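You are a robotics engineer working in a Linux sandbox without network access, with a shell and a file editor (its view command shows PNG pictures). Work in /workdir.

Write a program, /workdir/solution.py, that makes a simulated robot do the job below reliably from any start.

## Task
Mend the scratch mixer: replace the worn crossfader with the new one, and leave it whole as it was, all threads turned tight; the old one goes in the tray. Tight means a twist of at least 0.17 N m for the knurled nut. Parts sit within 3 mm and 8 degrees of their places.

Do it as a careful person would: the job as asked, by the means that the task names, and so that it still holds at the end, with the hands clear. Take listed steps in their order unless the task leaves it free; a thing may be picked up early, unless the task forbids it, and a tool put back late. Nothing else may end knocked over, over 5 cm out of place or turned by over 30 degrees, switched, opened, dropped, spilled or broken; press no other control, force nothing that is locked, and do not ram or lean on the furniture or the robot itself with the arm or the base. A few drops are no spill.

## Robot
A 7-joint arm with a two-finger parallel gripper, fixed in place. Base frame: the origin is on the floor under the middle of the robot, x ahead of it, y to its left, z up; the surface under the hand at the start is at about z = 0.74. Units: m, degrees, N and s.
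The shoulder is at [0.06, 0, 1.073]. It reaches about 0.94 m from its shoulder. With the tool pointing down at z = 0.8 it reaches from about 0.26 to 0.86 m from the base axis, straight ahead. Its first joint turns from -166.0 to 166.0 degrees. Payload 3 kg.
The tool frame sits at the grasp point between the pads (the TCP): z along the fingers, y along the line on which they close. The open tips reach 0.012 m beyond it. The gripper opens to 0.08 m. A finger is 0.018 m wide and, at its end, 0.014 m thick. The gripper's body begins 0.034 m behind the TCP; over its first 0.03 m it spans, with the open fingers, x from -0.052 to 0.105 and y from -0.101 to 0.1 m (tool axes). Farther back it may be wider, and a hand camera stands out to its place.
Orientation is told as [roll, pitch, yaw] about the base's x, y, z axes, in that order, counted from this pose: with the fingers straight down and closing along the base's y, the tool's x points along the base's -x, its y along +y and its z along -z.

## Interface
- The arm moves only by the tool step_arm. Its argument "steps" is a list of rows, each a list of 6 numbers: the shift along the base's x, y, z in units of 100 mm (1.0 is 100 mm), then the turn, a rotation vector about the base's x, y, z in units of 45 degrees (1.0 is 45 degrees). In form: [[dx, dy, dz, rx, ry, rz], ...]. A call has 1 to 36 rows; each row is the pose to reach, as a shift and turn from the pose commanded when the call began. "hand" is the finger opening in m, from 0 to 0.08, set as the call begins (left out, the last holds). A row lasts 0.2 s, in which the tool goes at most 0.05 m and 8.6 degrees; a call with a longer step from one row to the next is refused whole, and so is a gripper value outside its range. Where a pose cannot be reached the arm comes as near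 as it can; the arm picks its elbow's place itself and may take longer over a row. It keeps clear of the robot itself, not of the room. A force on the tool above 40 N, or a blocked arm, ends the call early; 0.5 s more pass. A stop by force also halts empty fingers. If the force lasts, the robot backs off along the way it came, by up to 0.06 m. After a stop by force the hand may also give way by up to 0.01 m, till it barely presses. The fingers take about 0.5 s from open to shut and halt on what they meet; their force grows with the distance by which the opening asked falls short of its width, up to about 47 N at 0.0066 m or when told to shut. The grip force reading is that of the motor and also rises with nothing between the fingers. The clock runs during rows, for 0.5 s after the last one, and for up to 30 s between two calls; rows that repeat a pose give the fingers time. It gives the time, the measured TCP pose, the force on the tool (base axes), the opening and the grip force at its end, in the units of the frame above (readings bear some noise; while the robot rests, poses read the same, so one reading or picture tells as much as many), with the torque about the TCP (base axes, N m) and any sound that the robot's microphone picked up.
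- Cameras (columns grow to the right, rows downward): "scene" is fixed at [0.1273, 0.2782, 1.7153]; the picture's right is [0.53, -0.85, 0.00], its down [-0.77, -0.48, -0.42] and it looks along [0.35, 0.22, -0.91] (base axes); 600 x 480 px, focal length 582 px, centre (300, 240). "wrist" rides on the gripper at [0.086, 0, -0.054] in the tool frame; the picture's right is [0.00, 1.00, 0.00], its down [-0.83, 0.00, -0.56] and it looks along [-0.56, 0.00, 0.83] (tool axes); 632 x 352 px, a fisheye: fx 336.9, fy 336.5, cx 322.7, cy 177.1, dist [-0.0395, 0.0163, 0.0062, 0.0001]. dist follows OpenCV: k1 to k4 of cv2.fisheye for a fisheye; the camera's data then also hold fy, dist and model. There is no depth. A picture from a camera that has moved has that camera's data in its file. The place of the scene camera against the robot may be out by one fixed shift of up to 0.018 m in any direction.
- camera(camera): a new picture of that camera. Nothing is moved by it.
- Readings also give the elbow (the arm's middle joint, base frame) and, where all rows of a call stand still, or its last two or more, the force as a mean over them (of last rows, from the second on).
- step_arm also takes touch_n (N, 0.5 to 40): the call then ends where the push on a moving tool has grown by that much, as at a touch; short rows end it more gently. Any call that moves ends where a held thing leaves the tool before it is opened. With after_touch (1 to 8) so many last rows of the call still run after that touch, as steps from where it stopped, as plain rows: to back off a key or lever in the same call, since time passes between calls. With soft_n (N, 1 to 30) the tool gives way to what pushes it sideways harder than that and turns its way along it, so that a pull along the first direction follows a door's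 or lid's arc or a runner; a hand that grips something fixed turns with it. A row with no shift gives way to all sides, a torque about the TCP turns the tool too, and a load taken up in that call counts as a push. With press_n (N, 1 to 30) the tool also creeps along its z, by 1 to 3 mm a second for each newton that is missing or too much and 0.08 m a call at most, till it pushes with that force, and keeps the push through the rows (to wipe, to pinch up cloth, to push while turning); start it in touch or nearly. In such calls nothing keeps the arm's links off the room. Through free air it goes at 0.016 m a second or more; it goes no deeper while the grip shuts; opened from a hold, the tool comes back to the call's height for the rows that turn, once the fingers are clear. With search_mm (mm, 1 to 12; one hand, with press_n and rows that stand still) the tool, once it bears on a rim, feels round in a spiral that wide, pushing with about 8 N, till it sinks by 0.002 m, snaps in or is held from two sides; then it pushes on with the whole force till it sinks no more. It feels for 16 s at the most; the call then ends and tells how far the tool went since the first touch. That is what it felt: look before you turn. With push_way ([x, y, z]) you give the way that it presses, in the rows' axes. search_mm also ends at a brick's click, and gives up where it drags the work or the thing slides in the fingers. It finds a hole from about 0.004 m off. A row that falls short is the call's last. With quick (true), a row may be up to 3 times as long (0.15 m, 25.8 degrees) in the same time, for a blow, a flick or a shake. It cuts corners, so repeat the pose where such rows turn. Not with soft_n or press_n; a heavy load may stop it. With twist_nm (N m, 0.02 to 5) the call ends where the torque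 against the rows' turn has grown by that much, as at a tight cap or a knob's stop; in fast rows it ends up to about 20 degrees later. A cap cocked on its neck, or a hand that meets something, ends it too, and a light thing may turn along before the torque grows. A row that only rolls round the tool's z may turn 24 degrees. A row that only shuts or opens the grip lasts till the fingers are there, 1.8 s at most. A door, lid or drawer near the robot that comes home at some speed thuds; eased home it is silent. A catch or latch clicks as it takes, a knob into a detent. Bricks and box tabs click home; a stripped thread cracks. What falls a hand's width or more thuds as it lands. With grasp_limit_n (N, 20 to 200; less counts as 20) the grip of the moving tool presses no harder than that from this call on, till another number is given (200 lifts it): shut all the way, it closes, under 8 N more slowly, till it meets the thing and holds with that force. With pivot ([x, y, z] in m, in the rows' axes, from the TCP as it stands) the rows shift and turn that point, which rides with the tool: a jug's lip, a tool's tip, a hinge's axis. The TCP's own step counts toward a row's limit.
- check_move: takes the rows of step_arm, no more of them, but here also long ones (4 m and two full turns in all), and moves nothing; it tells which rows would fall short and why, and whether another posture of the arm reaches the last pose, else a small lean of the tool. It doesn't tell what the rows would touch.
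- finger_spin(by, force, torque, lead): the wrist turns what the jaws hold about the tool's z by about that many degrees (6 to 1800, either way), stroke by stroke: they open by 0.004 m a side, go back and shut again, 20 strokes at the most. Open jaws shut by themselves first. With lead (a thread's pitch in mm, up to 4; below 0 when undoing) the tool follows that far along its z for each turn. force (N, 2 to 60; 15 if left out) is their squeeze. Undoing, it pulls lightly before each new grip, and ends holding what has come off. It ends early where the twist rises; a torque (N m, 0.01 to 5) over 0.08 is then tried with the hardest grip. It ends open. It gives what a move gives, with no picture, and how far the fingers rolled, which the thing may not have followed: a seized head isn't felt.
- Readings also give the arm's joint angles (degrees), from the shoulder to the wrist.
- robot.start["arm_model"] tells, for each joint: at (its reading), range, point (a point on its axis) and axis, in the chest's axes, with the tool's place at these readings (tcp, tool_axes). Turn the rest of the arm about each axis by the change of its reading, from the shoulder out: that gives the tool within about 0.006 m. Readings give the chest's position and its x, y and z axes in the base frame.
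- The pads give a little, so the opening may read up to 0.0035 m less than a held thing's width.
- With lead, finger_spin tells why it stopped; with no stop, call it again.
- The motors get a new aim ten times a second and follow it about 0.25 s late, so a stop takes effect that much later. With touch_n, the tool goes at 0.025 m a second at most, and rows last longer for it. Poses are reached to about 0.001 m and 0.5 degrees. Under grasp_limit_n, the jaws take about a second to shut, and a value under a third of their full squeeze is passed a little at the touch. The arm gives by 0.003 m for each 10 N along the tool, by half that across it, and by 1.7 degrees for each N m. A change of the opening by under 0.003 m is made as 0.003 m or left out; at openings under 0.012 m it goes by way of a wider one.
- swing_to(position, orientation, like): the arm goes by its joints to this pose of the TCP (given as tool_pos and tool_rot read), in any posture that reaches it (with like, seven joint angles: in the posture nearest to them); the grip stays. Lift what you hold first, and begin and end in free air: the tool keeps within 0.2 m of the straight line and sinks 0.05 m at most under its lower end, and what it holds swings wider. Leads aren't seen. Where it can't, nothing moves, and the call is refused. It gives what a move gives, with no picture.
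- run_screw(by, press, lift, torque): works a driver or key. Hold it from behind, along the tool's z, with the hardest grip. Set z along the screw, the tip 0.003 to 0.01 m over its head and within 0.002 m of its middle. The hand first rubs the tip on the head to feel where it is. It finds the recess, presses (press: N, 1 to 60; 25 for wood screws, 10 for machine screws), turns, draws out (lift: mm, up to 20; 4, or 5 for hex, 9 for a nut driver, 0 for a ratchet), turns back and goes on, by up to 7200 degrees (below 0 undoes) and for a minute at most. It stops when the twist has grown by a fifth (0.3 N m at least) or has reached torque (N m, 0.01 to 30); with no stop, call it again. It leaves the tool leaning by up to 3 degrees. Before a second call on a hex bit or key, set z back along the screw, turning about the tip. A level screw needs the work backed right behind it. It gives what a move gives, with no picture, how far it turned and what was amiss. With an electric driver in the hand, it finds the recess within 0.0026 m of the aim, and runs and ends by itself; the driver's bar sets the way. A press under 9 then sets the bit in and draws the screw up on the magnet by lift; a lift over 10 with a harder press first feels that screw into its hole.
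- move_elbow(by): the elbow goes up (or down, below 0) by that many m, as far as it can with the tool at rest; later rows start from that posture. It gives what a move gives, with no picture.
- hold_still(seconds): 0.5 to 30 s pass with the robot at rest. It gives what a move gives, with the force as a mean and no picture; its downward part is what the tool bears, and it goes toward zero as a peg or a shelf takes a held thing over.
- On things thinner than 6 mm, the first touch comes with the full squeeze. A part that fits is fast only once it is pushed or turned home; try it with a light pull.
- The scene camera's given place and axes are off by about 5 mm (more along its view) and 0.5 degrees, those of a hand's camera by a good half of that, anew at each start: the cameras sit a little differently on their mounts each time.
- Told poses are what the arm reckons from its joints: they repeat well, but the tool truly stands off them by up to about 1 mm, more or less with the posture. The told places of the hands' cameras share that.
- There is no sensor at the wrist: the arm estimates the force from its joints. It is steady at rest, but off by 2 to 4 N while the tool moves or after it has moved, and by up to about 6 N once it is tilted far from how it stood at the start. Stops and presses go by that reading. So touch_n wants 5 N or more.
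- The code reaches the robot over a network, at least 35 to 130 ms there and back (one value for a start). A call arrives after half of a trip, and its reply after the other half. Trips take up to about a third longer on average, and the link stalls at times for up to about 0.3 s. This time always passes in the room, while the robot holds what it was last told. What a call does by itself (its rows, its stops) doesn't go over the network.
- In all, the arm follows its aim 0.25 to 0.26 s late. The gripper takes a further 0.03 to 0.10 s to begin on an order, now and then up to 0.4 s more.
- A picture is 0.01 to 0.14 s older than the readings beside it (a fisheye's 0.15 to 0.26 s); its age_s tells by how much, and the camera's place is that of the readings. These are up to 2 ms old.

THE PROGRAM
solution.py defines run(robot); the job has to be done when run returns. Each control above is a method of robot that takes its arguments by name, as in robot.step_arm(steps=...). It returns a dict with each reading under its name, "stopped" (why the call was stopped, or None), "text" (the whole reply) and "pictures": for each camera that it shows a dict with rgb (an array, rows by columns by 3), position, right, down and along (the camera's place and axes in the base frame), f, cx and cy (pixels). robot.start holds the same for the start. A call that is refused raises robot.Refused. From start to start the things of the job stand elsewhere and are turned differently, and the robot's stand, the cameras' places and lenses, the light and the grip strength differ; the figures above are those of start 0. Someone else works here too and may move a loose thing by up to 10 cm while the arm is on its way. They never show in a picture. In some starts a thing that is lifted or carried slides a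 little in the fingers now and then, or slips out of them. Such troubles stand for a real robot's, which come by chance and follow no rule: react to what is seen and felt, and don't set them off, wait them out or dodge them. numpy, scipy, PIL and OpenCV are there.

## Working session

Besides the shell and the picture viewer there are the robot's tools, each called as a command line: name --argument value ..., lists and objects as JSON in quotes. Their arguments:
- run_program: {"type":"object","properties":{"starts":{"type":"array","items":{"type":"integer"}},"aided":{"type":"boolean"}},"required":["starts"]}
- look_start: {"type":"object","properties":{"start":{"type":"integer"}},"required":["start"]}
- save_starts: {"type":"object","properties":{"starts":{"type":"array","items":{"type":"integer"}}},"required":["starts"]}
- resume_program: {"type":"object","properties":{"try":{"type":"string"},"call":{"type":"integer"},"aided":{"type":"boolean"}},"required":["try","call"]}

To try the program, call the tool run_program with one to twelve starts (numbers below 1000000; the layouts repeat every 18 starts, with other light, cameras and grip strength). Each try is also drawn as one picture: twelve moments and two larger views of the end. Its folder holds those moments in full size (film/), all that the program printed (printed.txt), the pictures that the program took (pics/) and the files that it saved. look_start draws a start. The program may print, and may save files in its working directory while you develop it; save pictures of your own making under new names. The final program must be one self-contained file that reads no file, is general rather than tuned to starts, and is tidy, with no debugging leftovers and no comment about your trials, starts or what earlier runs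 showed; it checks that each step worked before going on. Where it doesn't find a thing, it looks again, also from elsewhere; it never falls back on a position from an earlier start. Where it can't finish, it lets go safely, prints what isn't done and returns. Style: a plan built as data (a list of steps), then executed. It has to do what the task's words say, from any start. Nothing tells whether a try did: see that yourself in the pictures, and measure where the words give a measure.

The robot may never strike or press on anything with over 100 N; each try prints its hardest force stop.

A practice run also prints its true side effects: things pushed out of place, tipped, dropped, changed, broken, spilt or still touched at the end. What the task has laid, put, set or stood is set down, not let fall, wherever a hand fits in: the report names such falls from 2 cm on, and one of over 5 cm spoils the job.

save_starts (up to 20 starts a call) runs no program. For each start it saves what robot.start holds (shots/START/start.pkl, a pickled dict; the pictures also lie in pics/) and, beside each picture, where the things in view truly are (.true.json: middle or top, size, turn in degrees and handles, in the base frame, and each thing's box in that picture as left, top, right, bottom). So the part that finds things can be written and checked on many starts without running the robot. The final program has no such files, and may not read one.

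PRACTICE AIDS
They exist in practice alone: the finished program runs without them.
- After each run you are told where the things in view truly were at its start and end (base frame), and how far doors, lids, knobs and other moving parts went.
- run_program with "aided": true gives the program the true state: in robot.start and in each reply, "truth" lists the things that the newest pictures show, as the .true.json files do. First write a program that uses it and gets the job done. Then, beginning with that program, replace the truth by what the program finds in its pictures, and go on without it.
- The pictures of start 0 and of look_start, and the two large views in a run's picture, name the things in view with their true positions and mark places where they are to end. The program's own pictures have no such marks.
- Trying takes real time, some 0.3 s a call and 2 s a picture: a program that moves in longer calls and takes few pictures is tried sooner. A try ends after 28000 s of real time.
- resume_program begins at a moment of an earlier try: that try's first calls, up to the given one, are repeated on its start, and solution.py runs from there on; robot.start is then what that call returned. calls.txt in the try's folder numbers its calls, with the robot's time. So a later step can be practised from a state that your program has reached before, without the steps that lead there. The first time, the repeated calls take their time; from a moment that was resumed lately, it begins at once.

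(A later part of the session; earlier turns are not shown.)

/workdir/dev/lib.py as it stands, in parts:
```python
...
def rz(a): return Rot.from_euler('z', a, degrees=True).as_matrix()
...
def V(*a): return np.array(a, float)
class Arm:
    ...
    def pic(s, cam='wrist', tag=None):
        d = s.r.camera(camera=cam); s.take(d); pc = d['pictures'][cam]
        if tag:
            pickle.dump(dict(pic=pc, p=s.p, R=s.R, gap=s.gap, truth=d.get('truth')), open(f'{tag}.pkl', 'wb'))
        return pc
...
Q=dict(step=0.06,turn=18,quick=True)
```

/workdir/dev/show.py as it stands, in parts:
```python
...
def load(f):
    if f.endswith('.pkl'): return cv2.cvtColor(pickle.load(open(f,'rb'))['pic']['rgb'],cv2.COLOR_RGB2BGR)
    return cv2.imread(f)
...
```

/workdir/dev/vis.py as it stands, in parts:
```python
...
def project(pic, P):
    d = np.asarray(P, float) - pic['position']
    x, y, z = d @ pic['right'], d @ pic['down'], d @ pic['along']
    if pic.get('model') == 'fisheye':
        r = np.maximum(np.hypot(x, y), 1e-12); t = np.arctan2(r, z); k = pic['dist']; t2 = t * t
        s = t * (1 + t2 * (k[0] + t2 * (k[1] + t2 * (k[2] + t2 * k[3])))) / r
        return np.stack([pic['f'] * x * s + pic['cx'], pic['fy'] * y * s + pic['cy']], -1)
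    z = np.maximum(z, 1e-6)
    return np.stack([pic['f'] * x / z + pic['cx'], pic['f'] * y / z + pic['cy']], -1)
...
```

```bash
cd /workdir/dev; cat > meas.py <<'EOF'
from vis import *
from lib import rot_of, rz, V
from scipy.optimize import least_squares
from scipy.spatial.transform import Rotation as Rot
def L(run,tag): return pickle.load(open(f'/workdir/runs/{run}/{tag}.pkl','rb'))
def fixed(pic,c):
    p=dict(pic); A=np.stack([pic['right'],pic['down'],pic['along']],1)
    p['position']=pic['position']+A@c[:3]; B=A@Rot.from_rotvec(c[3:]).as_matrix()
    p['right'],p['down'],p['along']=B.T; return p
def seg(a,b,n=12,m=0.12):
    t=np.linspace(m,1-m,n)[:,None]; return V(*a)+(V(*b)-V(*a))*t
def match(pic,P,w):
    im=np.sqrt(pic['rgb'].astype(np.float32)); uv=project(pic,P); T=np.gradient(uv,axis=0); N=np.stack([-T[:,1],T[:,0]],1); N/=np.linalg.norm(N,axis=1)[:,None]
    s=np.arange(-w,w+.01,.25); g=(uv[:,None]+N[:,None]*s[None,:,None]).astype(np.float32)
    pr=cv2.remap(im,g[...,0],g[...,1],cv2.INTER_CUBIC).mean(0); d=np.linalg.norm(pr[4:]-pr[:-4],axis=1); k=d.argmax()
    o=s[k+2]
    if 0<k<len(d)-1: o+=.25*.5*(d[k-1]-d[k+1])/(d[k-1]-2*d[k]+d[k+1])
    return uv+N*o,N,d[k]
if __name__=='__main__':
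    pics=[L('002_start0',t)['pic'] for t in ['m1','m2','m3','m4']]
    def edges(x):
        E=[];a,b,z=.063,.02,.813
        for s in (-1,1):
            E+=[seg((-.036,s*b,z),(-.012,s*b,z)),seg((.012,s*b,z),(.036,s*b,z)),seg((s*a,-b,z),(s*a,-.008,z))]
            t=np.linspace(0,2*np.pi,33)
            for k in range(8): E.append(np.stack([s*.051+.012*np.cos(t[4*k:4*k+5]),.012*np.sin(t[4*k:4*k+5]),t[:5]*0+.828],1))
            E+=[seg((s*.095,-.02,.795),(s*.095,.06,.795)),seg((s*.095,.06,.795),(s*.095,.14,.795))]
        return [e@rz(x[2]).T+V(x[0],x[1],0) for e in E]
    x=np.r_[.369,.42,-101,np.zeros(6)]
    for w in (12,8,5,3,2,2):
        M=[]
        for i,p in enumerate(pics):
            q=fixed(p,x[3:])
            for j,e in enumerate(edges(x)):
                uv=project(q,e)
                if uv.min()<5 or uv[:,0].max()>625 or uv[:,1].max()>345: continue
                m=match(q,e,w)
                if m[2]>.3: M.append((i,j)+m)
        def res(x):
            E=edges(x); Q=[fixed(p,x[3:]) for p in pics]
            return np.r_[[((project(Q[i],E[j])-t)*N).sum(1).mean() for i,j,t,N,_ in M],x[3:6]/.01,x[6:]/.02]
        r=least_squares(res,x,loss='cauchy',f_scale=w/5,x_scale=[1e-3,1e-3,1]+[1e-3]*3+[.01]*3); x=r.x; print(w,len(M),np.median(abs(r.fun)),np.round(x[:3],4),np.round(x[3:6]*1000,2),np.round(np.degrees(x[6:]),2))
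    np.save('cal0.npy',x)
EOF
python3 meas.py; python3 - <<'EOF'
from meas import *
x=np.load('cal0.npy')
def orth(pic,o,yaw,z,X,Y,res=.0002):
    u,v=np.meshgrid(np.arange(X[0],X[1],res),np.arange(Y[1],Y[0],-res)); P=np.stack([u,v,u*0+z],-1)@rz(yaw).T+V(o[0],o[1],0)
    uv=project(fixed(pic,x[3:]),P).astype(np.float32); im=cv2.remap(pic['rgb'],uv[...,0],uv[...,1],cv2.INTER_CUBIC)
    im=(255*(im/255.)**.6).astype(np.uint8)[...,::-1].copy()
    for g in np.arange(-.2,.2,.01):
        c=int(round((g-X[0])/res)); r=int(round((Y[1]-g)/res))
        cv2.putText(im,str(int(round(g*1000))),(c-10,12),0,.35,(0,255,255)); cv2.putText(im,str(int(round(g*1000))),(0,r+4),0,.35,(0,255,255))
        for h in np.arange(-.2,.2,.01): cv2.circle(im,(c,int(round((Y[1]-h)/res))),1,(255,255,0),-1)
    return im
a=orth(L('002_start0','m1')['pic'],x,x[2],.795,(-.105,.105),(-.045,.195))
b=orth(L('002_start0','m2')['pic'],x,x[2],.813,(-.07,.07),(-.03,.03))
c=orth(L('008_start0','so1')['pic'],(.3668,.4183),-100.3,.795,(-.07,.07),(-.04,.04))
d=orth(L('002_start0','m2')['pic'],x,x[2],.832,(-.07,.07),(-.02,.02))
e=orth(L('002_start0','m2')['pic'],x,x[2],.828,(-.07,.07),(-.02,.02))
r=np.vstack([b,c,d,e]); r=cv2.copyMakeBorder(r,0,a.shape[0]-r.shape[0],0,0,0)
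cv2.imwrite('../pics/a.png',np.hstack([a,r]))
EOF
```

```text
12 100 0.9176926524177786 [   0.3692    0.4208 -100.7293] [-0.51  2.66  0.98] [ 0.35 -0.37 -0.3 ]
8 100 0.6559761197261169 [   0.3691    0.4208 -100.6115] [0.02 2.62 1.07] [ 0.4  -0.55 -0.44]
5 100 0.6632132336530685 [   0.3691    0.4208 -100.6894] [0.09 2.54 1.14] [ 0.35 -0.57 -0.39]
3 99 0.6196104969332876 [   0.3691    0.4209 -100.8367] [0.27 2.67 1.18] [ 0.39 -0.61 -0.31]
2 98 0.5243088616331768 [   0.3692    0.4208 -100.901 ] [0.11 2.19 1.32] [ 0.21 -0.57 -0.19]
2 98 0.5443411419191606 [   0.3691    0.4209 -100.8939] [0.16 2.24 1.37] [ 0.21 -0.57 -0.19]
```

View /workdir/pics/a.png

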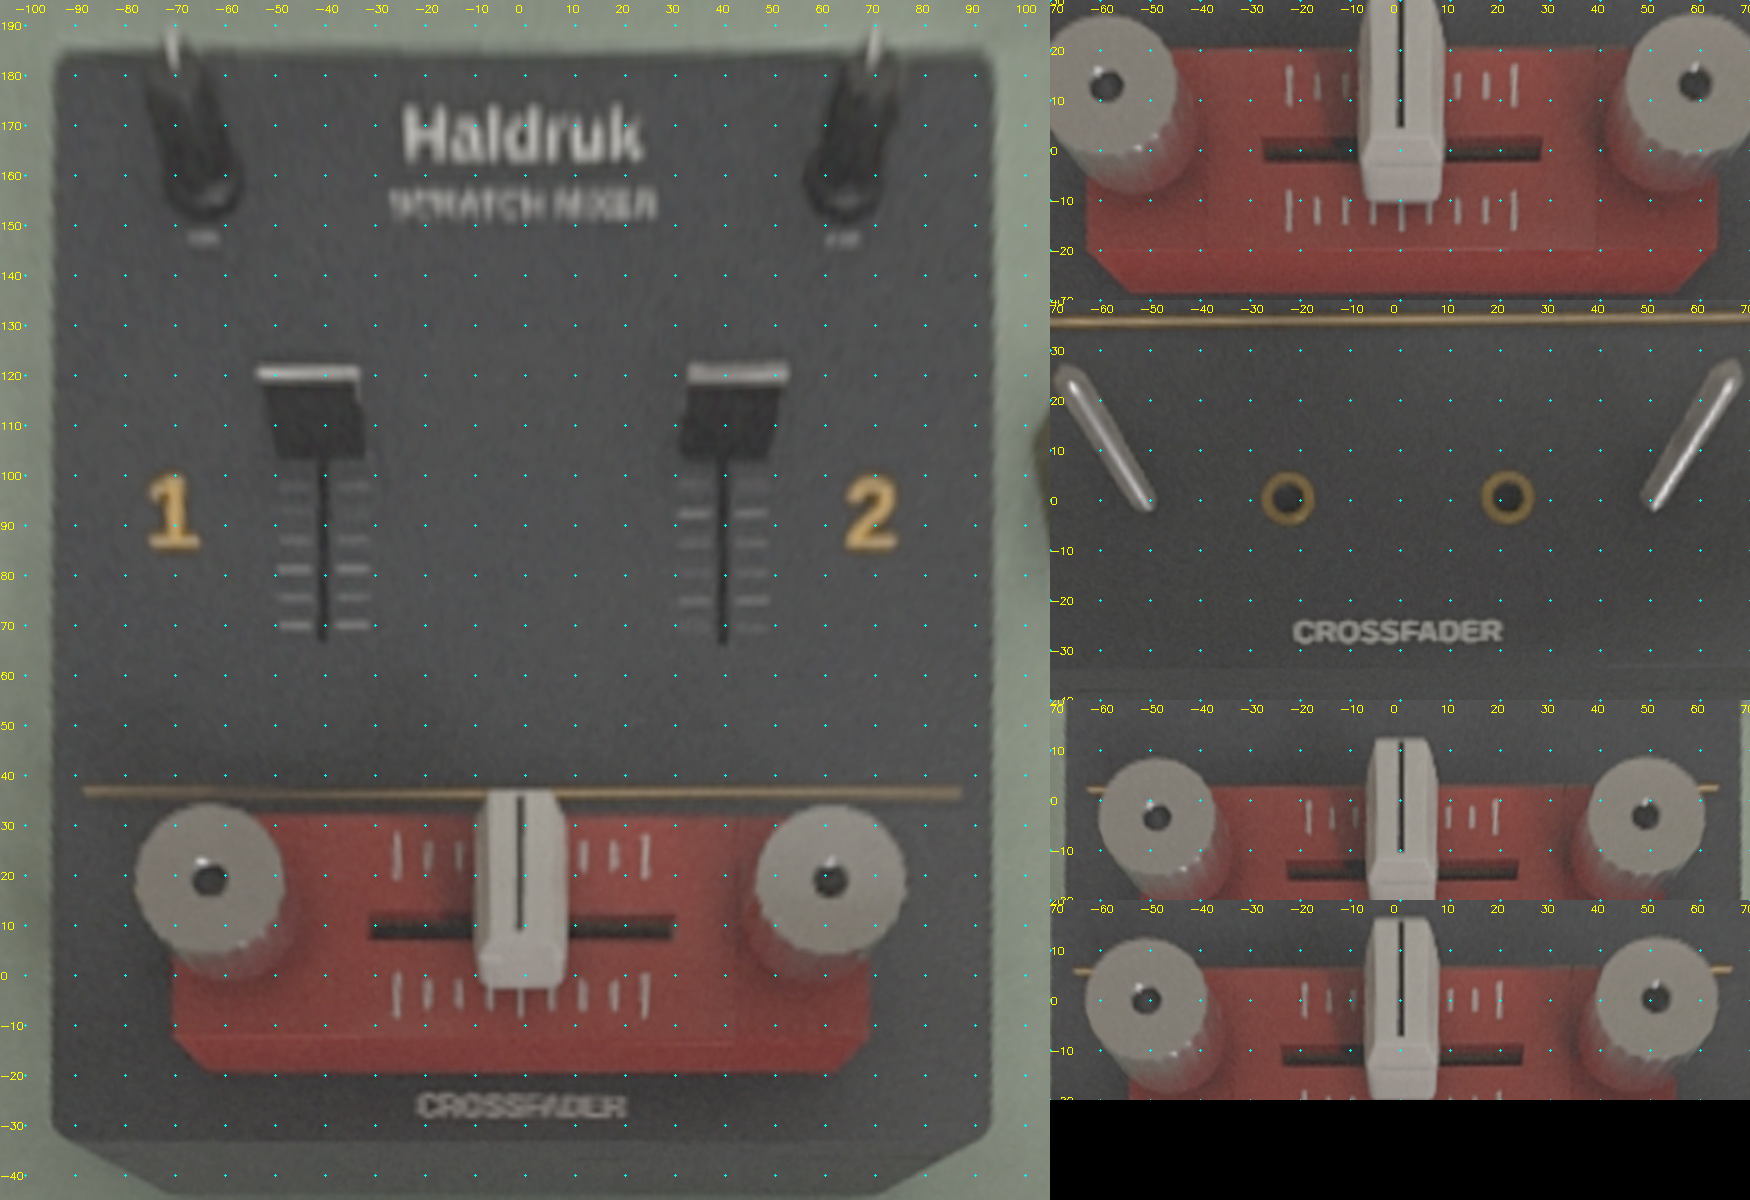

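```bash
cd /workdir; ls; ls dev runs shots; cat dev/lib.py; cat dev/vis.py
```

```text
dev
pics
runs
shots
solution.py
start0
dev:
cal0.npy
e1.py
e10.py
e11.py
e2.py
e3.py
e4.py
e5.py
e6.py
e7.py
e8.py
e9.py
lib.py
meas.py
show.py
vis.py

runs:
002_start0
003_start1
004_start0
005_start0
006_start0
007_start2
008_start0
009_start0
010_start0
011_start0
012_start0

shots:
0
1
10
11
12
13
14
15
16
17
2
3
4
5
6
7
8
9
import numpy as np, cv2, pickle
from scipy.spatial.transform import Rotation as Rot
R0 = np.diag([-1.0, 1.0, -1.0])
def rot_of(rpy): return Rot.from_euler('xyz', rpy, degrees=True).as_matrix() @ R0
def rpy_of(R): return Rot.from_matrix(R @ R0).as_euler('xyz', degrees=True)
def down(yaw): return rot_of([0, 0, yaw])
def rz(a): return Rot.from_euler('z', a, degrees=True).as_matrix()
def about(ax, a):
    ax = np.asarray(ax, float); return Rot.from_rotvec(ax / np.linalg.norm(ax) * np.radians(a)).as_matrix()
def wrap(a, m=360.): return (a + m / 2) % m - m / 2
def V(*a): return np.array(a, float)
class Arm:
    def __init__(s, robot):
        s.r = robot; s.n = 0; s.truth = {}; s.take(robot.start); s.cp = s.p.copy(); s.cR = s.R.copy()
    def take(s, d):
        s.d = d
        if 'tool_pos' in d:
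            s.p = np.array(d['tool_pos']); s.R = rot_of(d['tool_rot']); s.gap = d['finger_gap']; s.F = np.array(d['contact_force'])
        if d.get('truth'):
            tr = d['truth']; tr = tr['things'] if isinstance(tr, dict) else tr
            s.tl = tr
            for t in tr: s.truth[t['name']] = t
        return d
    def sync(s): s.cp = s.p.copy(); s.cR = s.R.copy()
    def show(s, tag=''):
        print('##', tag, ' | '.join(l.replace('contact_','').replace('tool_','') for l in s.d['text'].split('\n') if not l.startswith(('chest', 'elbow','joints allow'))), '| err', np.round((s.p-s.cp)*1000,1), 'STOP', s.d['stopped'])
    def go(s, p=None, R=None, step=0.04, turn=8.0, hold=0, **kw):
        p = s.cp if p is None else np.array(p, float); R = s.cR if R is None else R
        while True:
            dp = p - s.cp; rv = Rot.from_matrix(R @ s.cR.T).as_rotvec(degrees=True)
            n = max(1, int(np.ceil(max(np.linalg.norm(dp) / step, np.linalg.norm(rv) / turn))))
            m = min(n, 36 - hold)
            rows = [list(dp * 10 * k / n) + list(rv / 45 * k / n) for k in range(1, m + 1)]
            if m == n: rows += [rows[-1]] * hold
            d = s.take(s.r.step_arm(steps=[[float(x) for x in r] for r in rows], **kw))
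            if d['stopped'] or 'out of reach' in d['text']:
                s.sync(); return d
            s.cp = s.cp + dp * m / n; s.cR = Rot.from_rotvec(rv * m / n, degrees=True).as_matrix() @ s.cR
            if m == n: return d
    def pic(s, cam='wrist', tag=None):
        d = s.r.camera(camera=cam); s.take(d); pc = d['pictures'][cam]
        if tag:
            pickle.dump(dict(pic=pc, p=s.p, R=s.R, gap=s.gap, truth=d.get('truth')), open(f'{tag}.pkl', 'wb'))
        return pc
CAM = V(0.086, 0, -0.054); ALONG = V(-0.56, 0, 0.83) / np.hypot(.56, .83)
def view_pose(target, R, dist):
    return np.array(target) - R @ (CAM + ALONG * dist)
def brief(a, tag=''):
    d=a.d; extra=[l for l in d['text'].split('\n') if not l.startswith(('chest','elbow','joint','time_s','tool_','contact_','moment','finger_gap','grip_force'))]
    print(f"#{tag} t={d.get('time_s')} p={np.round(a.p*1000,1).tolist()} r={d.get('tool_rot')} F={d.get('contact_force')} M={d.get('moment')} gap={a.gap*1000:.1f} g={d.get('grip_force')}", ' / '.join(extra)[:400])
def tru(a, *names):
    for t in a.tl:
        if any(n in t['name'] for n in names) and 'channel' not in t['name']: print('   T', t['name'], t.get('centre'), t.get('yaw'), t.get('tilt'), t.get('foot_top_z'))
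def call(a, name, **kw):
    d=a.take(getattr(a.r,name)(**kw)); a.sync(); brief(a,name); return d
def roll(a, ang, hand=None, lift=0.0, rate=23.5, **kw):
    n=int(np.ceil(abs(ang)/rate)); z=-a.cR[:,2]
    rows=[[0.]*6] if hand is not None else []
    if lift: rows.append([0,0,lift*10,0,0,0])
    rows+=[[0,0,lift*10]+[float(x) for x in z*ang/45*k/n] for k in range(1,n+1)]
    if hand is not None: kw['hand']=hand
    d=a.take(a.r.step_arm(steps=rows,**kw))
    if d['stopped'] or 'out of reach' in d['text']: a.sync()
    else: a.cR=about(z,ang)@a.cR; a.cp=a.cp+V(0,0,lift)
    return d
def q7(a): return a.d['joint angles'][6]
def put(a,P,zc,yaw,opening):
    a.go(V(P[0],P[1],0.89),down(yaw)); a.go(V(P[0],P[1],zc+0.006)); a.go(V(P[0],P[1],zc-0.006),step=0.002,touch_n=6); brief(a,'set')
    a.go(hand=opening); a.go(V(P[0],P[1],0.79))
def lean(yaw, th): return down(yaw) @ about([0,1,0], th)
Q=dict(step=0.06,turn=18,quick=True)
import numpy as np, cv2, pickle, json
def project(pic, P):
    d = np.asarray(P, float) - pic['position']
    x, y, z = d @ pic['right'], d @ pic['down'], d @ pic['along']
    if pic.get('model') == 'fisheye':
        r = np.maximum(np.hypot(x, y), 1e-12); t = np.arctan2(r, z); k = pic['dist']; t2 = t * t
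        s = t * (1 + t2 * (k[0] + t2 * (k[1] + t2 * (k[2] + t2 * k[3])))) / r
        return np.stack([pic['f'] * x * s + pic['cx'], pic['fy'] * y * s + pic['cy']], -1)
    z = np.maximum(z, 1e-6)
    return np.stack([pic['f'] * x / z + pic['cx'], pic['f'] * y / z + pic['cy']], -1)
def rays(pic, uv):
    uv = np.asarray(uv, float)
    x = (uv[..., 0] - pic['cx']) / pic['f']; y = (uv[..., 1] - pic['cy']) / pic.get('fy', pic['f']); z = np.ones_like(x)
    if pic.get('model') == 'fisheye':
        r = np.maximum(np.hypot(x, y), 1e-12); t = r.copy(); k = pic['dist']
        for _ in range(8):
            t2 = t * t; t = r / (1 + t2 * (k[0] + t2 * (k[1] + t2 * (k[2] + t2 * k[3]))))
        x, y, z = x / r * np.sin(t), y / r * np.sin(t), np.cos(t)
    d = x[..., None] * pic['right'] + y[..., None] * pic['down'] + z[..., None] * pic['along']
    return d / np.linalg.norm(d, axis=-1, keepdims=True)
def on_plane(pic, uv, z):
    d = rays(pic, uv); return pic['position'] + d * ((z - pic['position'][2]) / d[..., 2])[..., None]
def ortho(pic, z, x0, x1, y0, y1, res):
    X, Y = np.meshgrid(np.arange(x1, x0, -res), np.arange(y1, y0, -res), indexing='ij')
    uv = project(pic, np.stack([X, Y, X * 0 + z], -1)).astype(np.float32)
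    return cv2.remap(pic['rgb'], uv[..., 0], uv[..., 1], cv2.INTER_CUBIC)
def truth(s):
    T = {}
    for c in ['scene', 'wrist']:
        for t in json.load(open(f'/workdir/shots/{s}/pics/000_{c}.true.json'))['things']: T[t['name']] = t
    return T
def start(s): return pickle.load(open(f'/workdir/shots/{s}/start.pkl', 'rb'))
```

```bash
cd /workdir; cat dev/meas.py; cat dev/show.py; cat shots/0/pics/*scene*.true.json | head -150; ls shots/0/pics
```

```text
from vis import *
from lib import rot_of, rz, V
from scipy.optimize import least_squares
from scipy.spatial.transform import Rotation as Rot
def L(run,tag): return pickle.load(open(f'/workdir/runs/{run}/{tag}.pkl','rb'))
def fixed(pic,c):
    p=dict(pic); A=np.stack([pic['right'],pic['down'],pic['along']],1)
    p['position']=pic['position']+A@c[:3]; B=A@Rot.from_rotvec(c[3:]).as_matrix()
    p['right'],p['down'],p['along']=B.T; return p
def seg(a,b,n=12,m=0.12):
    t=np.linspace(m,1-m,n)[:,None]; return V(*a)+(V(*b)-V(*a))*t
def match(pic,P,w):
    im=np.sqrt(pic['rgb'].astype(np.float32)); uv=project(pic,P); T=np.gradient(uv,axis=0); N=np.stack([-T[:,1],T[:,0]],1); N/=np.linalg.norm(N,axis=1)[:,None]
    s=np.arange(-w,w+.01,.25); g=(uv[:,None]+N[:,None]*s[None,:,None]).astype(np.float32)
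    pr=cv2.remap(im,g[...,0],g[...,1],cv2.INTER_CUBIC).mean(0); d=np.linalg.norm(pr[4:]-pr[:-4],axis=1); k=d.argmax()
    o=s[k+2]
    if 0<k<len(d)-1: o+=.25*.5*(d[k-1]-d[k+1])/(d[k-1]-2*d[k]+d[k+1])
    return uv+N*o,N,d[k]
if __name__=='__main__':
    pics=[L('002_start0',t)['pic'] for t in ['m1','m2','m3','m4']]
    def edges(x):
        E=[];a,b,z=.063,.02,.813
        for s in (-1,1):
            E+=[seg((-.036,s*b,z),(-.012,s*b,z)),seg((.012,s*b,z),(.036,s*b,z)),seg((s*a,-b,z),(s*a,-.008,z))]
            t=np.linspace(0,2*np.pi,33)
            for k in range(8): E.append(np.stack([s*.051+.012*np.cos(t[4*k:4*k+5]),.012*np.sin(t[4*k:4*k+5]),t[:5]*0+.828],1))
            E+=[seg((s*.095,-.02,.795),(s*.095,.06,.795)),seg((s*.095,.06,.795),(s*.095,.14,.795))]
        return [e@rz(x[2]).T+V(x[0],x[1],0) for e in E]
    x=np.r_[.369,.42,-101,np.zeros(6)]
    for w in (12,8,5,3,2,2):
        M=[]
        for i,p in enumerate(pics):
            q=fixed(p,x[3:])
            for j,e in enumerate(edges(x)):
                uv=project(q,e)
                if uv.min()<5 or uv[:,0].max()>625 or uv[:,1].max()>345: continue
                m=match(q,e,w)
                if m[2]>.3: M.append((i,j)+m)
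        def res(x):
            E=edges(x); Q=[fixed(p,x[3:]) for p in pics]
            return np.r_[[((project(Q[i],E[j])-t)*N).sum(1).mean() for i,j,t,N,_ in M],x[3:6]/.01,x[6:]/.02]
        r=least_squares(res,x,loss='cauchy',f_scale=w/5,x_scale=[1e-3,1e-3,1]+[1e-3]*3+[.01]*3); x=r.x; print(w,len(M),np.median(abs(r.fun)),np.round(x[:3],4),np.round(x[3:6]*1000,2),np.round(np.degrees(x[6:]),2))
    np.save('cal0.npy',x)
import sys,pickle,cv2,numpy as np
def load(f):
    if f.endswith('.pkl'): return cv2.cvtColor(pickle.load(open(f,'rb'))['pic']['rgb'],cv2.COLOR_RGB2BGR)
    return cv2.imread(f)
out,sc,cols=sys.argv[1],float(sys.argv[2]),int(sys.argv[3])
ims=[]
for f in sys.argv[4:]:
    im=cv2.resize(load(f),None,fx=sc,fy=sc,interpolation=cv2.INTER_CUBIC)
    cv2.putText(im,f.split('/')[-1],(5,16),0,0.5,(0,255,255),1); ims.append(im)
h=max(i.shape[0] for i in ims);w=max(i.shape[1] for i in ims)
ims=[cv2.copyMakeBorder(i,0,h-i.shape[0],0,w-i.shape[1],0) for i in ims]
while len(ims)%cols: ims.append(ims[0]*0)
cv2.imwrite(out,np.vstack([np.hstack(ims[i:i+cols]) for i in range(0,len(ims),cols)]))
{"time_s": 0.0, "things": [{"name": "scratch mixer", "centre": [0.443, 0.406, 0.781], "size": [0.19, 0.22, 0.083], "yaw": -101.0, "tilt": 0, "foot_top_z": [0.74, 0.823], "box": [259, 211, 427, 378]}, {"name": "fader cover", "centre": [0.369, 0.42, 0.804], "size": [0.126, 0.04, 0.018], "yaw": -101.0, "tilt": 0, "foot_top_z": [0.795, 0.813], "box": [277, 282, 351, 352]}, {"name": "fader cap", "centre": [0.369, 0.42, 0.824], "size": [0.015, 0.024, 0.017], "yaw": -101.0, "tilt": 0, "foot_top_z": [0.815, 0.832], "box": [305, 304, 321, 322]}, {"name": "new crossfader", "centre": [0.658, 0.228, 0.751], "size": [0.074, 0.022, 0.04], "yaw": 13.0, "tilt": 90, "foot_top_z": [0.74, 0.762], "box":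 [473, 227, 498, 269]}, {"name": "knurled nut", "centre": [0.378, 0.47, 0.82], "size": [0.024, 0.024, 0.015], "yaw": -101.0, "tilt": 0, "foot_top_z": [0.813, 0.828], "box": [282, 284, 298, 301]}, {"name": "knurled nut", "centre": [0.359, 0.37, 0.82], "size": [0.024, 0.024, 0.015], "yaw": -101.0, "tilt": 0, "foot_top_z": [0.813, 0.828], "box": [329, 325, 345, 342]}, {"name": "worn crossfader", "centre": [0.369, 0.42, 0.805], "size": [0.074, 0.022, 0.04], "yaw": -101.0, "tilt": 0, "foot_top_z": [0.785, 0.825], "box": [300, 303, 327, 327]}, {"name": "scrap tray", "top": [0.471, 0.618, 0.744], "size": [0.124, 0.094], "yaw": -100.0}, {"name": "speaker driver", "centre": [0.435, -0.01, 0.748], "size": [0.041, 0.041, 0.017], "yaw": -90.0, "tilt": 0, "foot_top_z": [0.74, 0.757]}, {"name": "grille cap", "centre": [0.53, -0.01, 0.75], "size": [0.059, 0.059, 0.021], "yaw": -90.0, "tilt": 0, "foot_top_z": [0.74, 0.761]}, {"name": "spare part holder", "centre": [0.485, 0.21, 0.747], "size": [0.1, 0.045, 0.014], "yaw": -90.0, "tilt": 0, "foot_top_z": [0.74, 0.754], "box": [422, 307, 486, 359]}, {"name": "felt ring", "centre": [0.435, -0.09, 0.749], "size": [0.033, 0.033, 0.018], "yaw": -90.0, "tilt": 0, "foot_top_z": [0.74, 0.758]}, {"name": "scratch mixer channel two gain knob", "centre": [0.512, 0.328, 0.803], "handles": [[0.512, 0.328, 0.805]], "moves": "turns", "axis": [0.0, 0.0, -1.0], "pivot": [0.512, 0.328, 0.795], "now": 0.0, "shut_open": [-140.0, 140.0], "box": [399, 269, 409, 281]}, {"name": "scratch mixer channel two fader", "centre": [0.465, 0.361, 0.801], "handles": [[0.465, 0.361, 0.803]], "moves": "slides", "axis": [0.98, -0.19, 0.0], "now": 0.036, "shut_open": [0.0, 0.045], "box": [368, 282, 379, 293]}, {"name": "ear pad", "centre": [0.625, -0.015, 0.749], "size": [0.058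, 0.058, 0.018], "yaw": -90.0, "tilt": 0, "foot_top_z": [0.74, 0.757]}, {"name": "ear cup", "centre": [0.555, -0.141, 0.753], "size": [0.079, 0.058, 0.027], "yaw": -90.0, "tilt": 0, "foot_top_z": [0.74, 0.767]}]}000_scene.json
000_scene.png
000_scene.true.json
000_wrist.json
000_wrist.png
000_wrist.true.json
```

View /workdir/start0/pics/000_scene.png

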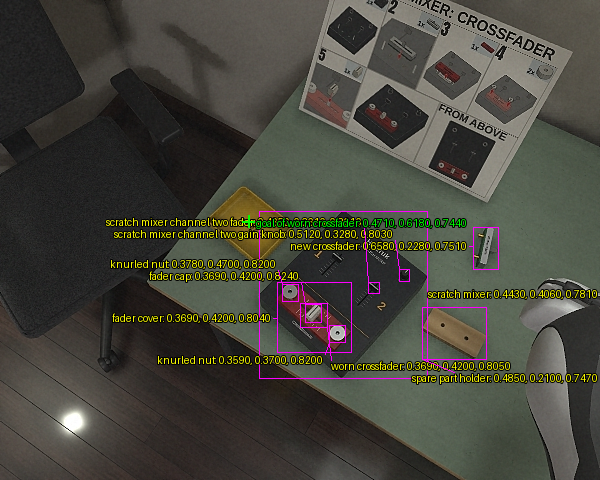

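View /workdir/start0/pics/000_wrist.png

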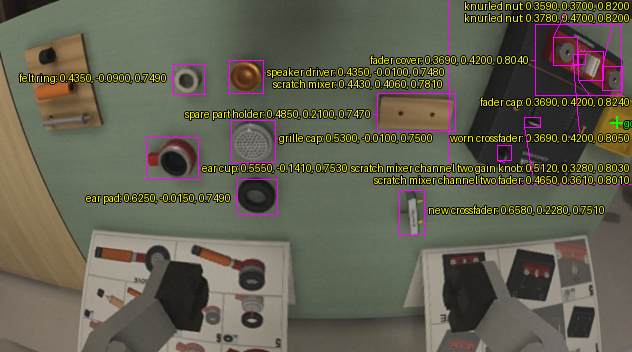

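```bash
cd /workdir; for f in e6 e8 e9 e10 e11; do echo "=== $f"; cat dev/$f.py; done
```

```text
=== e6
def run(robot):
    a = Arm(robot)
    P=V(0.49,0.2,0.80); yaw=22+90
    a.go(V(P[0],P[1],0.95), down(yaw),**Q)
    for th in [0,45,55,62,70,-25,-32,-40]:
        z0=0.74+max(0.02,0.11*np.sin(np.radians(-th))-0.03*np.cos(np.radians(th))+0.005, 0.052*np.sin(np.radians(th))-0.03*np.cos(np.radians(th))+0.005)
        a.go(V(P[0],P[1],z0+0.03), lean(yaw,th),**Q); a.go(V(P[0],P[1],z0),hold=1)
        a.go(V(P[0],P[1],0.74),touch_n=6,step=0.004); brief(a,f'th {th}'); print(a.d['joint angles'],a.d['elbow'])
        if th in (62,-32): a.pic('scene',f's{th}'); a.pic(tag=f'w{th}')
        a.go(a.cp+V(0,0,0.04))
=== e8
def H(a): return V(np.cos(np.radians(a)),np.sin(np.radians(a)),0)
Z=V(0,0,1)
def probe(a,P,ztop,zend,offs,tag,yaw):
    for o in offs:
        p=P+(H(yaw)*o[0]+H(yaw+90)*o[1])/1000
        a.go(V(p[0],p[1],ztop),down(yaw),step=0.02); a.go(V(p[0],p[1],zend),step=0.004,touch_n=7)
        print(tag,o,'dxy',np.round((a.p-P)[:2]*1000,1),'z',round(a.p[2]*1000,1),a.F,bool(a.d['stopped']),[l for l in a.d['text'].split('\n') if 'heard' in l])
        if o is not offs[-1]: a.go(V(a.cp[0],a.cp[1],ztop),step=0.02)
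def run(robot):
    a = Arm(robot)
    P=V(0.3663,0.418,0)
    probe(a,P,0.823,0.812,[(0,1.2),(0,-1.2),(1.2,0),(-1.2,0),(0,2.2),(0,0)],'fader',80.2)
    for k in range(5):
        a.go(a.cp-0.002*Z,hold=1); brief(a,'push')
    a.go(hand=0.04); a.go(P+0.86*Z,hold=1); a.pic(tag='f1'); tru(a,'new')
    a.go(P+0.86*Z,down(-10),hold=1,**Q); a.pic(tag='f2')
    C=V(0.56,0.12,0); a.go(P+0.88*Z); a.go(C+0.88*Z,down(90),hand=0.06,**Q); a.go(C+0.80*Z,hold=1); a.pic(tag='c0'); a.go(C+0.755*Z,step=0.02,hold=1); a.go(hand=0,grasp_limit_n=35)
    a.go(C+0.88*Z); a.go(P+0.88*Z,down(80),**Q); a.go(P+0.85*Z,hold=1); a.pic(tag='c1'); tru(a,'cover')
    probe(a,P,0.843,0.830,[(0,1.2),(0,-1.2),(1.2,0),(-1.2,0),(0,2.2),(0,0)],'cover',80.2)
    a.go(P+0.805*Z,step=0.004,touch_n=7); brief(a,'cover')
    a.go(hand=0.06); a.go(P+0.86*Z,hold=1); a.pic(tag='c2'); tru(a,'cover')
    N=V(0.4295,0.0985,0); a.go(P+0.88*Z); a.go(N+0.88*Z,down(30),hand=0.04,**Q); a.go(N+0.754*Z,hold=1); a.go(hand=0,grasp_limit_n=30)
    S=P+0.051*H(80.2); a.go(N+0.88*Z); a.go(S+0.88*Z,down(80),**Q); a.go(S+0.855*Z,hold=1); a.pic(tag='nu0'); tru(a,'nut')
    probe(a,S,0.840,0.828,[(0,1.2),(0,-1.2),(1.2,0),(-1.2,0),(0,2.2),(0,0)],'nut',80.2)
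    a.pic(tag='nu1'); tru(a,'nut'); print(a.d['text'])
=== e9
def H(a): return V(np.cos(np.radians(a)),np.sin(np.radians(a)),0)
Z=V(0,0,1)
def still(a,n,**kw):
    d=a.take(a.r.step_arm(steps=[[0.]*6]*n,**kw)); a.sync(); return d
def run(robot):
    a = Arm(robot)
    P=V(0.3663,0.418,0)
    a.go(P+V(0.0012,0.0006,0.821),down(80.2),hold=1)
    still(a,5,press_n=25,search_mm=3); brief(a,'search')
    still(a,5,press_n=28); brief(a,'press')
    a.go(a.cp+0.008*Z,step=0.002,touch_n=5); brief(a,'pull'); a.go(V(*a.p[:2],0.806),step=0.002,touch_n=28); brief(a,'push')
    a.go(hand=0.04); a.go(P+0.86*Z,hold=1); a.pic(tag='f1'); tru(a,'new','mixer')
    a.go(P+0.86*Z,down(-10),hold=1,**Q); a.pic(tag='f2')
    C=V(0.56,0.12,0); a.go(P+0.88*Z); a.go(C+0.88*Z,down(90),hand=0.06,**Q); a.go(C+0.755*Z,hold=1); a.go(hand=0,grasp_limit_n=35)
    a.go(C+0.88*Z); a.go(P+0.88*Z,down(80),**Q); a.go(P+0.842*Z,hold=1)
    a.go(P+0.805*Z,step=0.004,touch_n=7); brief(a,'cover')
    a.go(hand=0.06); a.go(P+0.86*Z,hold=1); a.pic(tag='c2'); tru(a,'cover')
    N=V(0.4295,0.0985,0); a.go(P+0.88*Z); a.go(N+0.88*Z,down(30),hand=0.04,**Q); a.go(N+0.754*Z,hold=1); a.go(hand=0,grasp_limit_n=30)
    S=P+0.051*H(80.2); a.go(N+0.88*Z); a.go(S+0.88*Z,down(80),**Q); roll(a,120); a.go(S+V(-0.001,0.001,0.839),hold=1)
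    still(a,5,press_n=6,search_mm=3); brief(a,'search'); print(a.d['joint angles'])
    a.go(R=down(200))
    for k in range(11):
        roll(a,-250,hand=0.020,lift=-0.0006,grasp_limit_n=200,twist_nm=0.3); brief(a,f'turn{k}')
        if a.d['stopped']: break
        roll(a,250,hand=0.032)
    a.pic(tag='nu1'); tru(a,'nut','mixer'); print(a.d['text'])
=== e10
Z=V(0,0,1)
def nut(a):
    a.pic(); t=max([t for t in a.tl if 'nut' in t['name']],key=lambda t:t['centre'][2]); print('    nut',t['centre'],t['yaw'],'mixer',a.truth['scratch mixer']['yaw'])
def run(robot):
    a = Arm(robot)
    roll(a,48,hand=0.032); roll(a,-250,hand=0.020,lift=-0.0006); brief(a); roll(a,250,hand=0.032); nut(a)
    d=call(a,'finger_spin',by=400,force=25,torque=0.25,lead=0.8); print(d['text']); nut(a)
    roll(a,200-(rpy_of(a.cR)[2]%360)-60)
    a.go(hand=0.0,hold=2); brief(a,'grip')
    for k in range(14):
        a.go(R=rz(-2 if k<8 else -5)@a.cR,hold=3); print(k,'cmd',round(rpy_of(a.cR)[2],1),a.d['tool_rot'][2],a.d['moment'],a.d['contact_force'],a.d.get('heard'),a.d['stopped'])
        if k%3==1: nut(a)
    a.go(hand=0.032,hold=2); brief(a,'open'); nut(a)
    a.go(a.cp+0.04*Z)
    rng=np.random.default_rng(0)
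    for k in range(5):
        T=V(0.375,0.45,0.87)+rng.uniform(-.02,.02,3); a.go(T); e=[np.round((a.p-T)*1000,1).tolist()]
        for j in range(3):
            a.go(a.cp+T-a.p); e.append(np.round((a.p-T)*1000,1).tolist())
        print(e)
=== e11
Z=V(0,0,1)
def H(a): return V(np.cos(np.radians(a)),np.sin(np.radians(a)),0)
def still(a,n,**kw):
    d=a.take(a.r.step_arm(steps=[[0.]*6]*n,**kw)); a.sync(); return d
def probe(a,P,ztop,zend,offs,tag,yaw):
    for o in offs:
        p=P+(H(yaw)*o[0]+H(yaw+90)*o[1])/1000
        a.go(V(p[0],p[1],ztop),down(yaw),step=0.02); a.go(V(p[0],p[1],zend),step=0.004,touch_n=7)
        print(tag,o,'dxy',np.round((a.p-P)[:2]*1000,1),'z',round(a.p[2]*1000,1),a.F,bool(a.d['stopped']),a.d.get('heard'))
        if o is not offs[-1]: a.go(V(a.cp[0],a.cp[1],ztop),step=0.02)
def run(robot):
    a = Arm(robot)
    S=V(0.3755,0.469,0); a.go(S+0.86*Z,down(150)); a.go(S+0.8265*Z,hold=1)
    for hand in (0.032,0.0):
        a.go(R=down(150),hand=0.032); a.go(hand=hand,hold=1); M=[];E=[]
        for k in range(10):
            a.go(R=rz(-3)@a.cR); M.append(a.d['moment'][2]); E.append(round(a.d['tool_rot'][2]-rpy_of(a.cR)[2],2))
        print(hand,M,np.mean(M),E,np.mean(E))
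        print([a.take(robot.hold_still(seconds=0.5))['moment'][2] for k in range(4)])
    a.go(hand=0.036); a.go(S+0.88*Z); a.pic(); tru(a,'nut')
    C=V(0.359,0.2,0); a.go(C+0.88*Z,down(-11),**Q); a.go(C+0.754*Z,hold=1); a.go(hand=0,grasp_limit_n=30); a.go(C+0.88*Z)
    P=V(0.3663,0.4185,0); a.go(P+0.88*Z,down(-10),**Q); a.go(P+0.85*Z,hold=1); a.pic(tag='k0'); tru(a,'cap')
    probe(a,P,0.843,0.826,[(0,1.2),(0,-1.2),(1.2,0),(-1.2,0),(0,2.2),(0,0)],'cap',-10)
    a.go(P+V(0.0015,0.0015,0.842),hold=1); still(a,5,press_n=15,search_mm=3); brief(a,'search')
    a.go(hand=0.036); a.go(a.cp+0.04*Z,hold=1); a.pic(tag='k1'); tru(a,'cap')
```

```bash
cd /workdir; ls runs/00[2-9]*/*.pkl runs/01*/*.pkl | tr '\n' ' '; python3 dev/show.py /tmp/a.png 1 3 runs/002_start0/m[1-4].pkl runs/002_start0/n[0-2].pkl runs/002_start0/h.pkl runs/002_start0/c0.pkl
```

```text
runs/002_start0/c0.pkl runs/002_start0/c1.pkl runs/002_start0/c2.pkl runs/002_start0/h.pkl runs/002_start0/m1.pkl runs/002_start0/m2.pkl runs/002_start0/m3.pkl runs/002_start0/m4.pkl runs/002_start0/n0.pkl runs/002_start0/n1.pkl runs/002_start0/n2.pkl runs/003_start1/g0.pkl runs/003_start1/g1.pkl runs/004_start0/cap0.pkl runs/004_start0/cap1.pkl runs/004_start0/cap2.pkl runs/004_start0/cap3.pkl runs/004_start0/cap4.pkl runs/004_start0/nut0.pkl runs/004_start0/nut1.pkl runs/004_start0/nut2_0.pkl runs/004_start0/nut2_1.pkl runs/004_start0/nut2_2.pkl runs/004_start0/nut2_3.pkl runs/004_start0/nut2_4.pkl runs/004_start0/nut2_5.pkl runs/004_start0/nut3.pkl runs/005_start0/n1.pkl runs/005_start0/n4.pkl runs/006_start0/cov0.pkl runs/006_start0/cov1.pkl runs/006_start0/cov2.pkl runs/006_start0/cov3.pkl runs/006_start0/cov4.pkl runs/006_start0/nutH.pkl runs/006_start0/nutT.pkl runs/006_start0/nutT2.pkl runs/006_start0/w0.pkl runs/006_start0/w1.pkl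 runs/006_start0/w2.pkl runs/006_start0/w3.pkl runs/006_start0/w4.pkl runs/007_start2/s-32.pkl runs/007_start2/s62.pkl runs/007_start2/w-32.pkl runs/007_start2/w62.pkl runs/008_start0/n0.pkl runs/008_start0/n1.pkl runs/008_start0/n10.pkl runs/008_start0/n11.pkl runs/008_start0/n12.pkl runs/008_start0/n2.pkl runs/008_start0/n3.pkl runs/008_start0/n4.pkl runs/008_start0/n5.pkl runs/008_start0/n6.pkl runs/008_start0/n7.pkl runs/008_start0/n8.pkl runs/008_start0/n9.pkl runs/008_start0/so0.pkl runs/008_start0/so1.pkl runs/008_start0/tr0.pkl runs/008_start0/tr1.pkl runs/009_start0/c0.pkl runs/009_start0/c1.pkl runs/009_start0/c2.pkl runs/009_start0/f1.pkl runs/009_start0/f2.pkl runs/009_start0/nu0.pkl runs/009_start0/nu1.pkl runs/010_start0/c2.pkl runs/010_start0/f1.pkl runs/010_start0/f2.pkl runs/010_start0/nu1.pkl runs/012_start0/k0.pkl runs/012_start0/k1.pkl 
```

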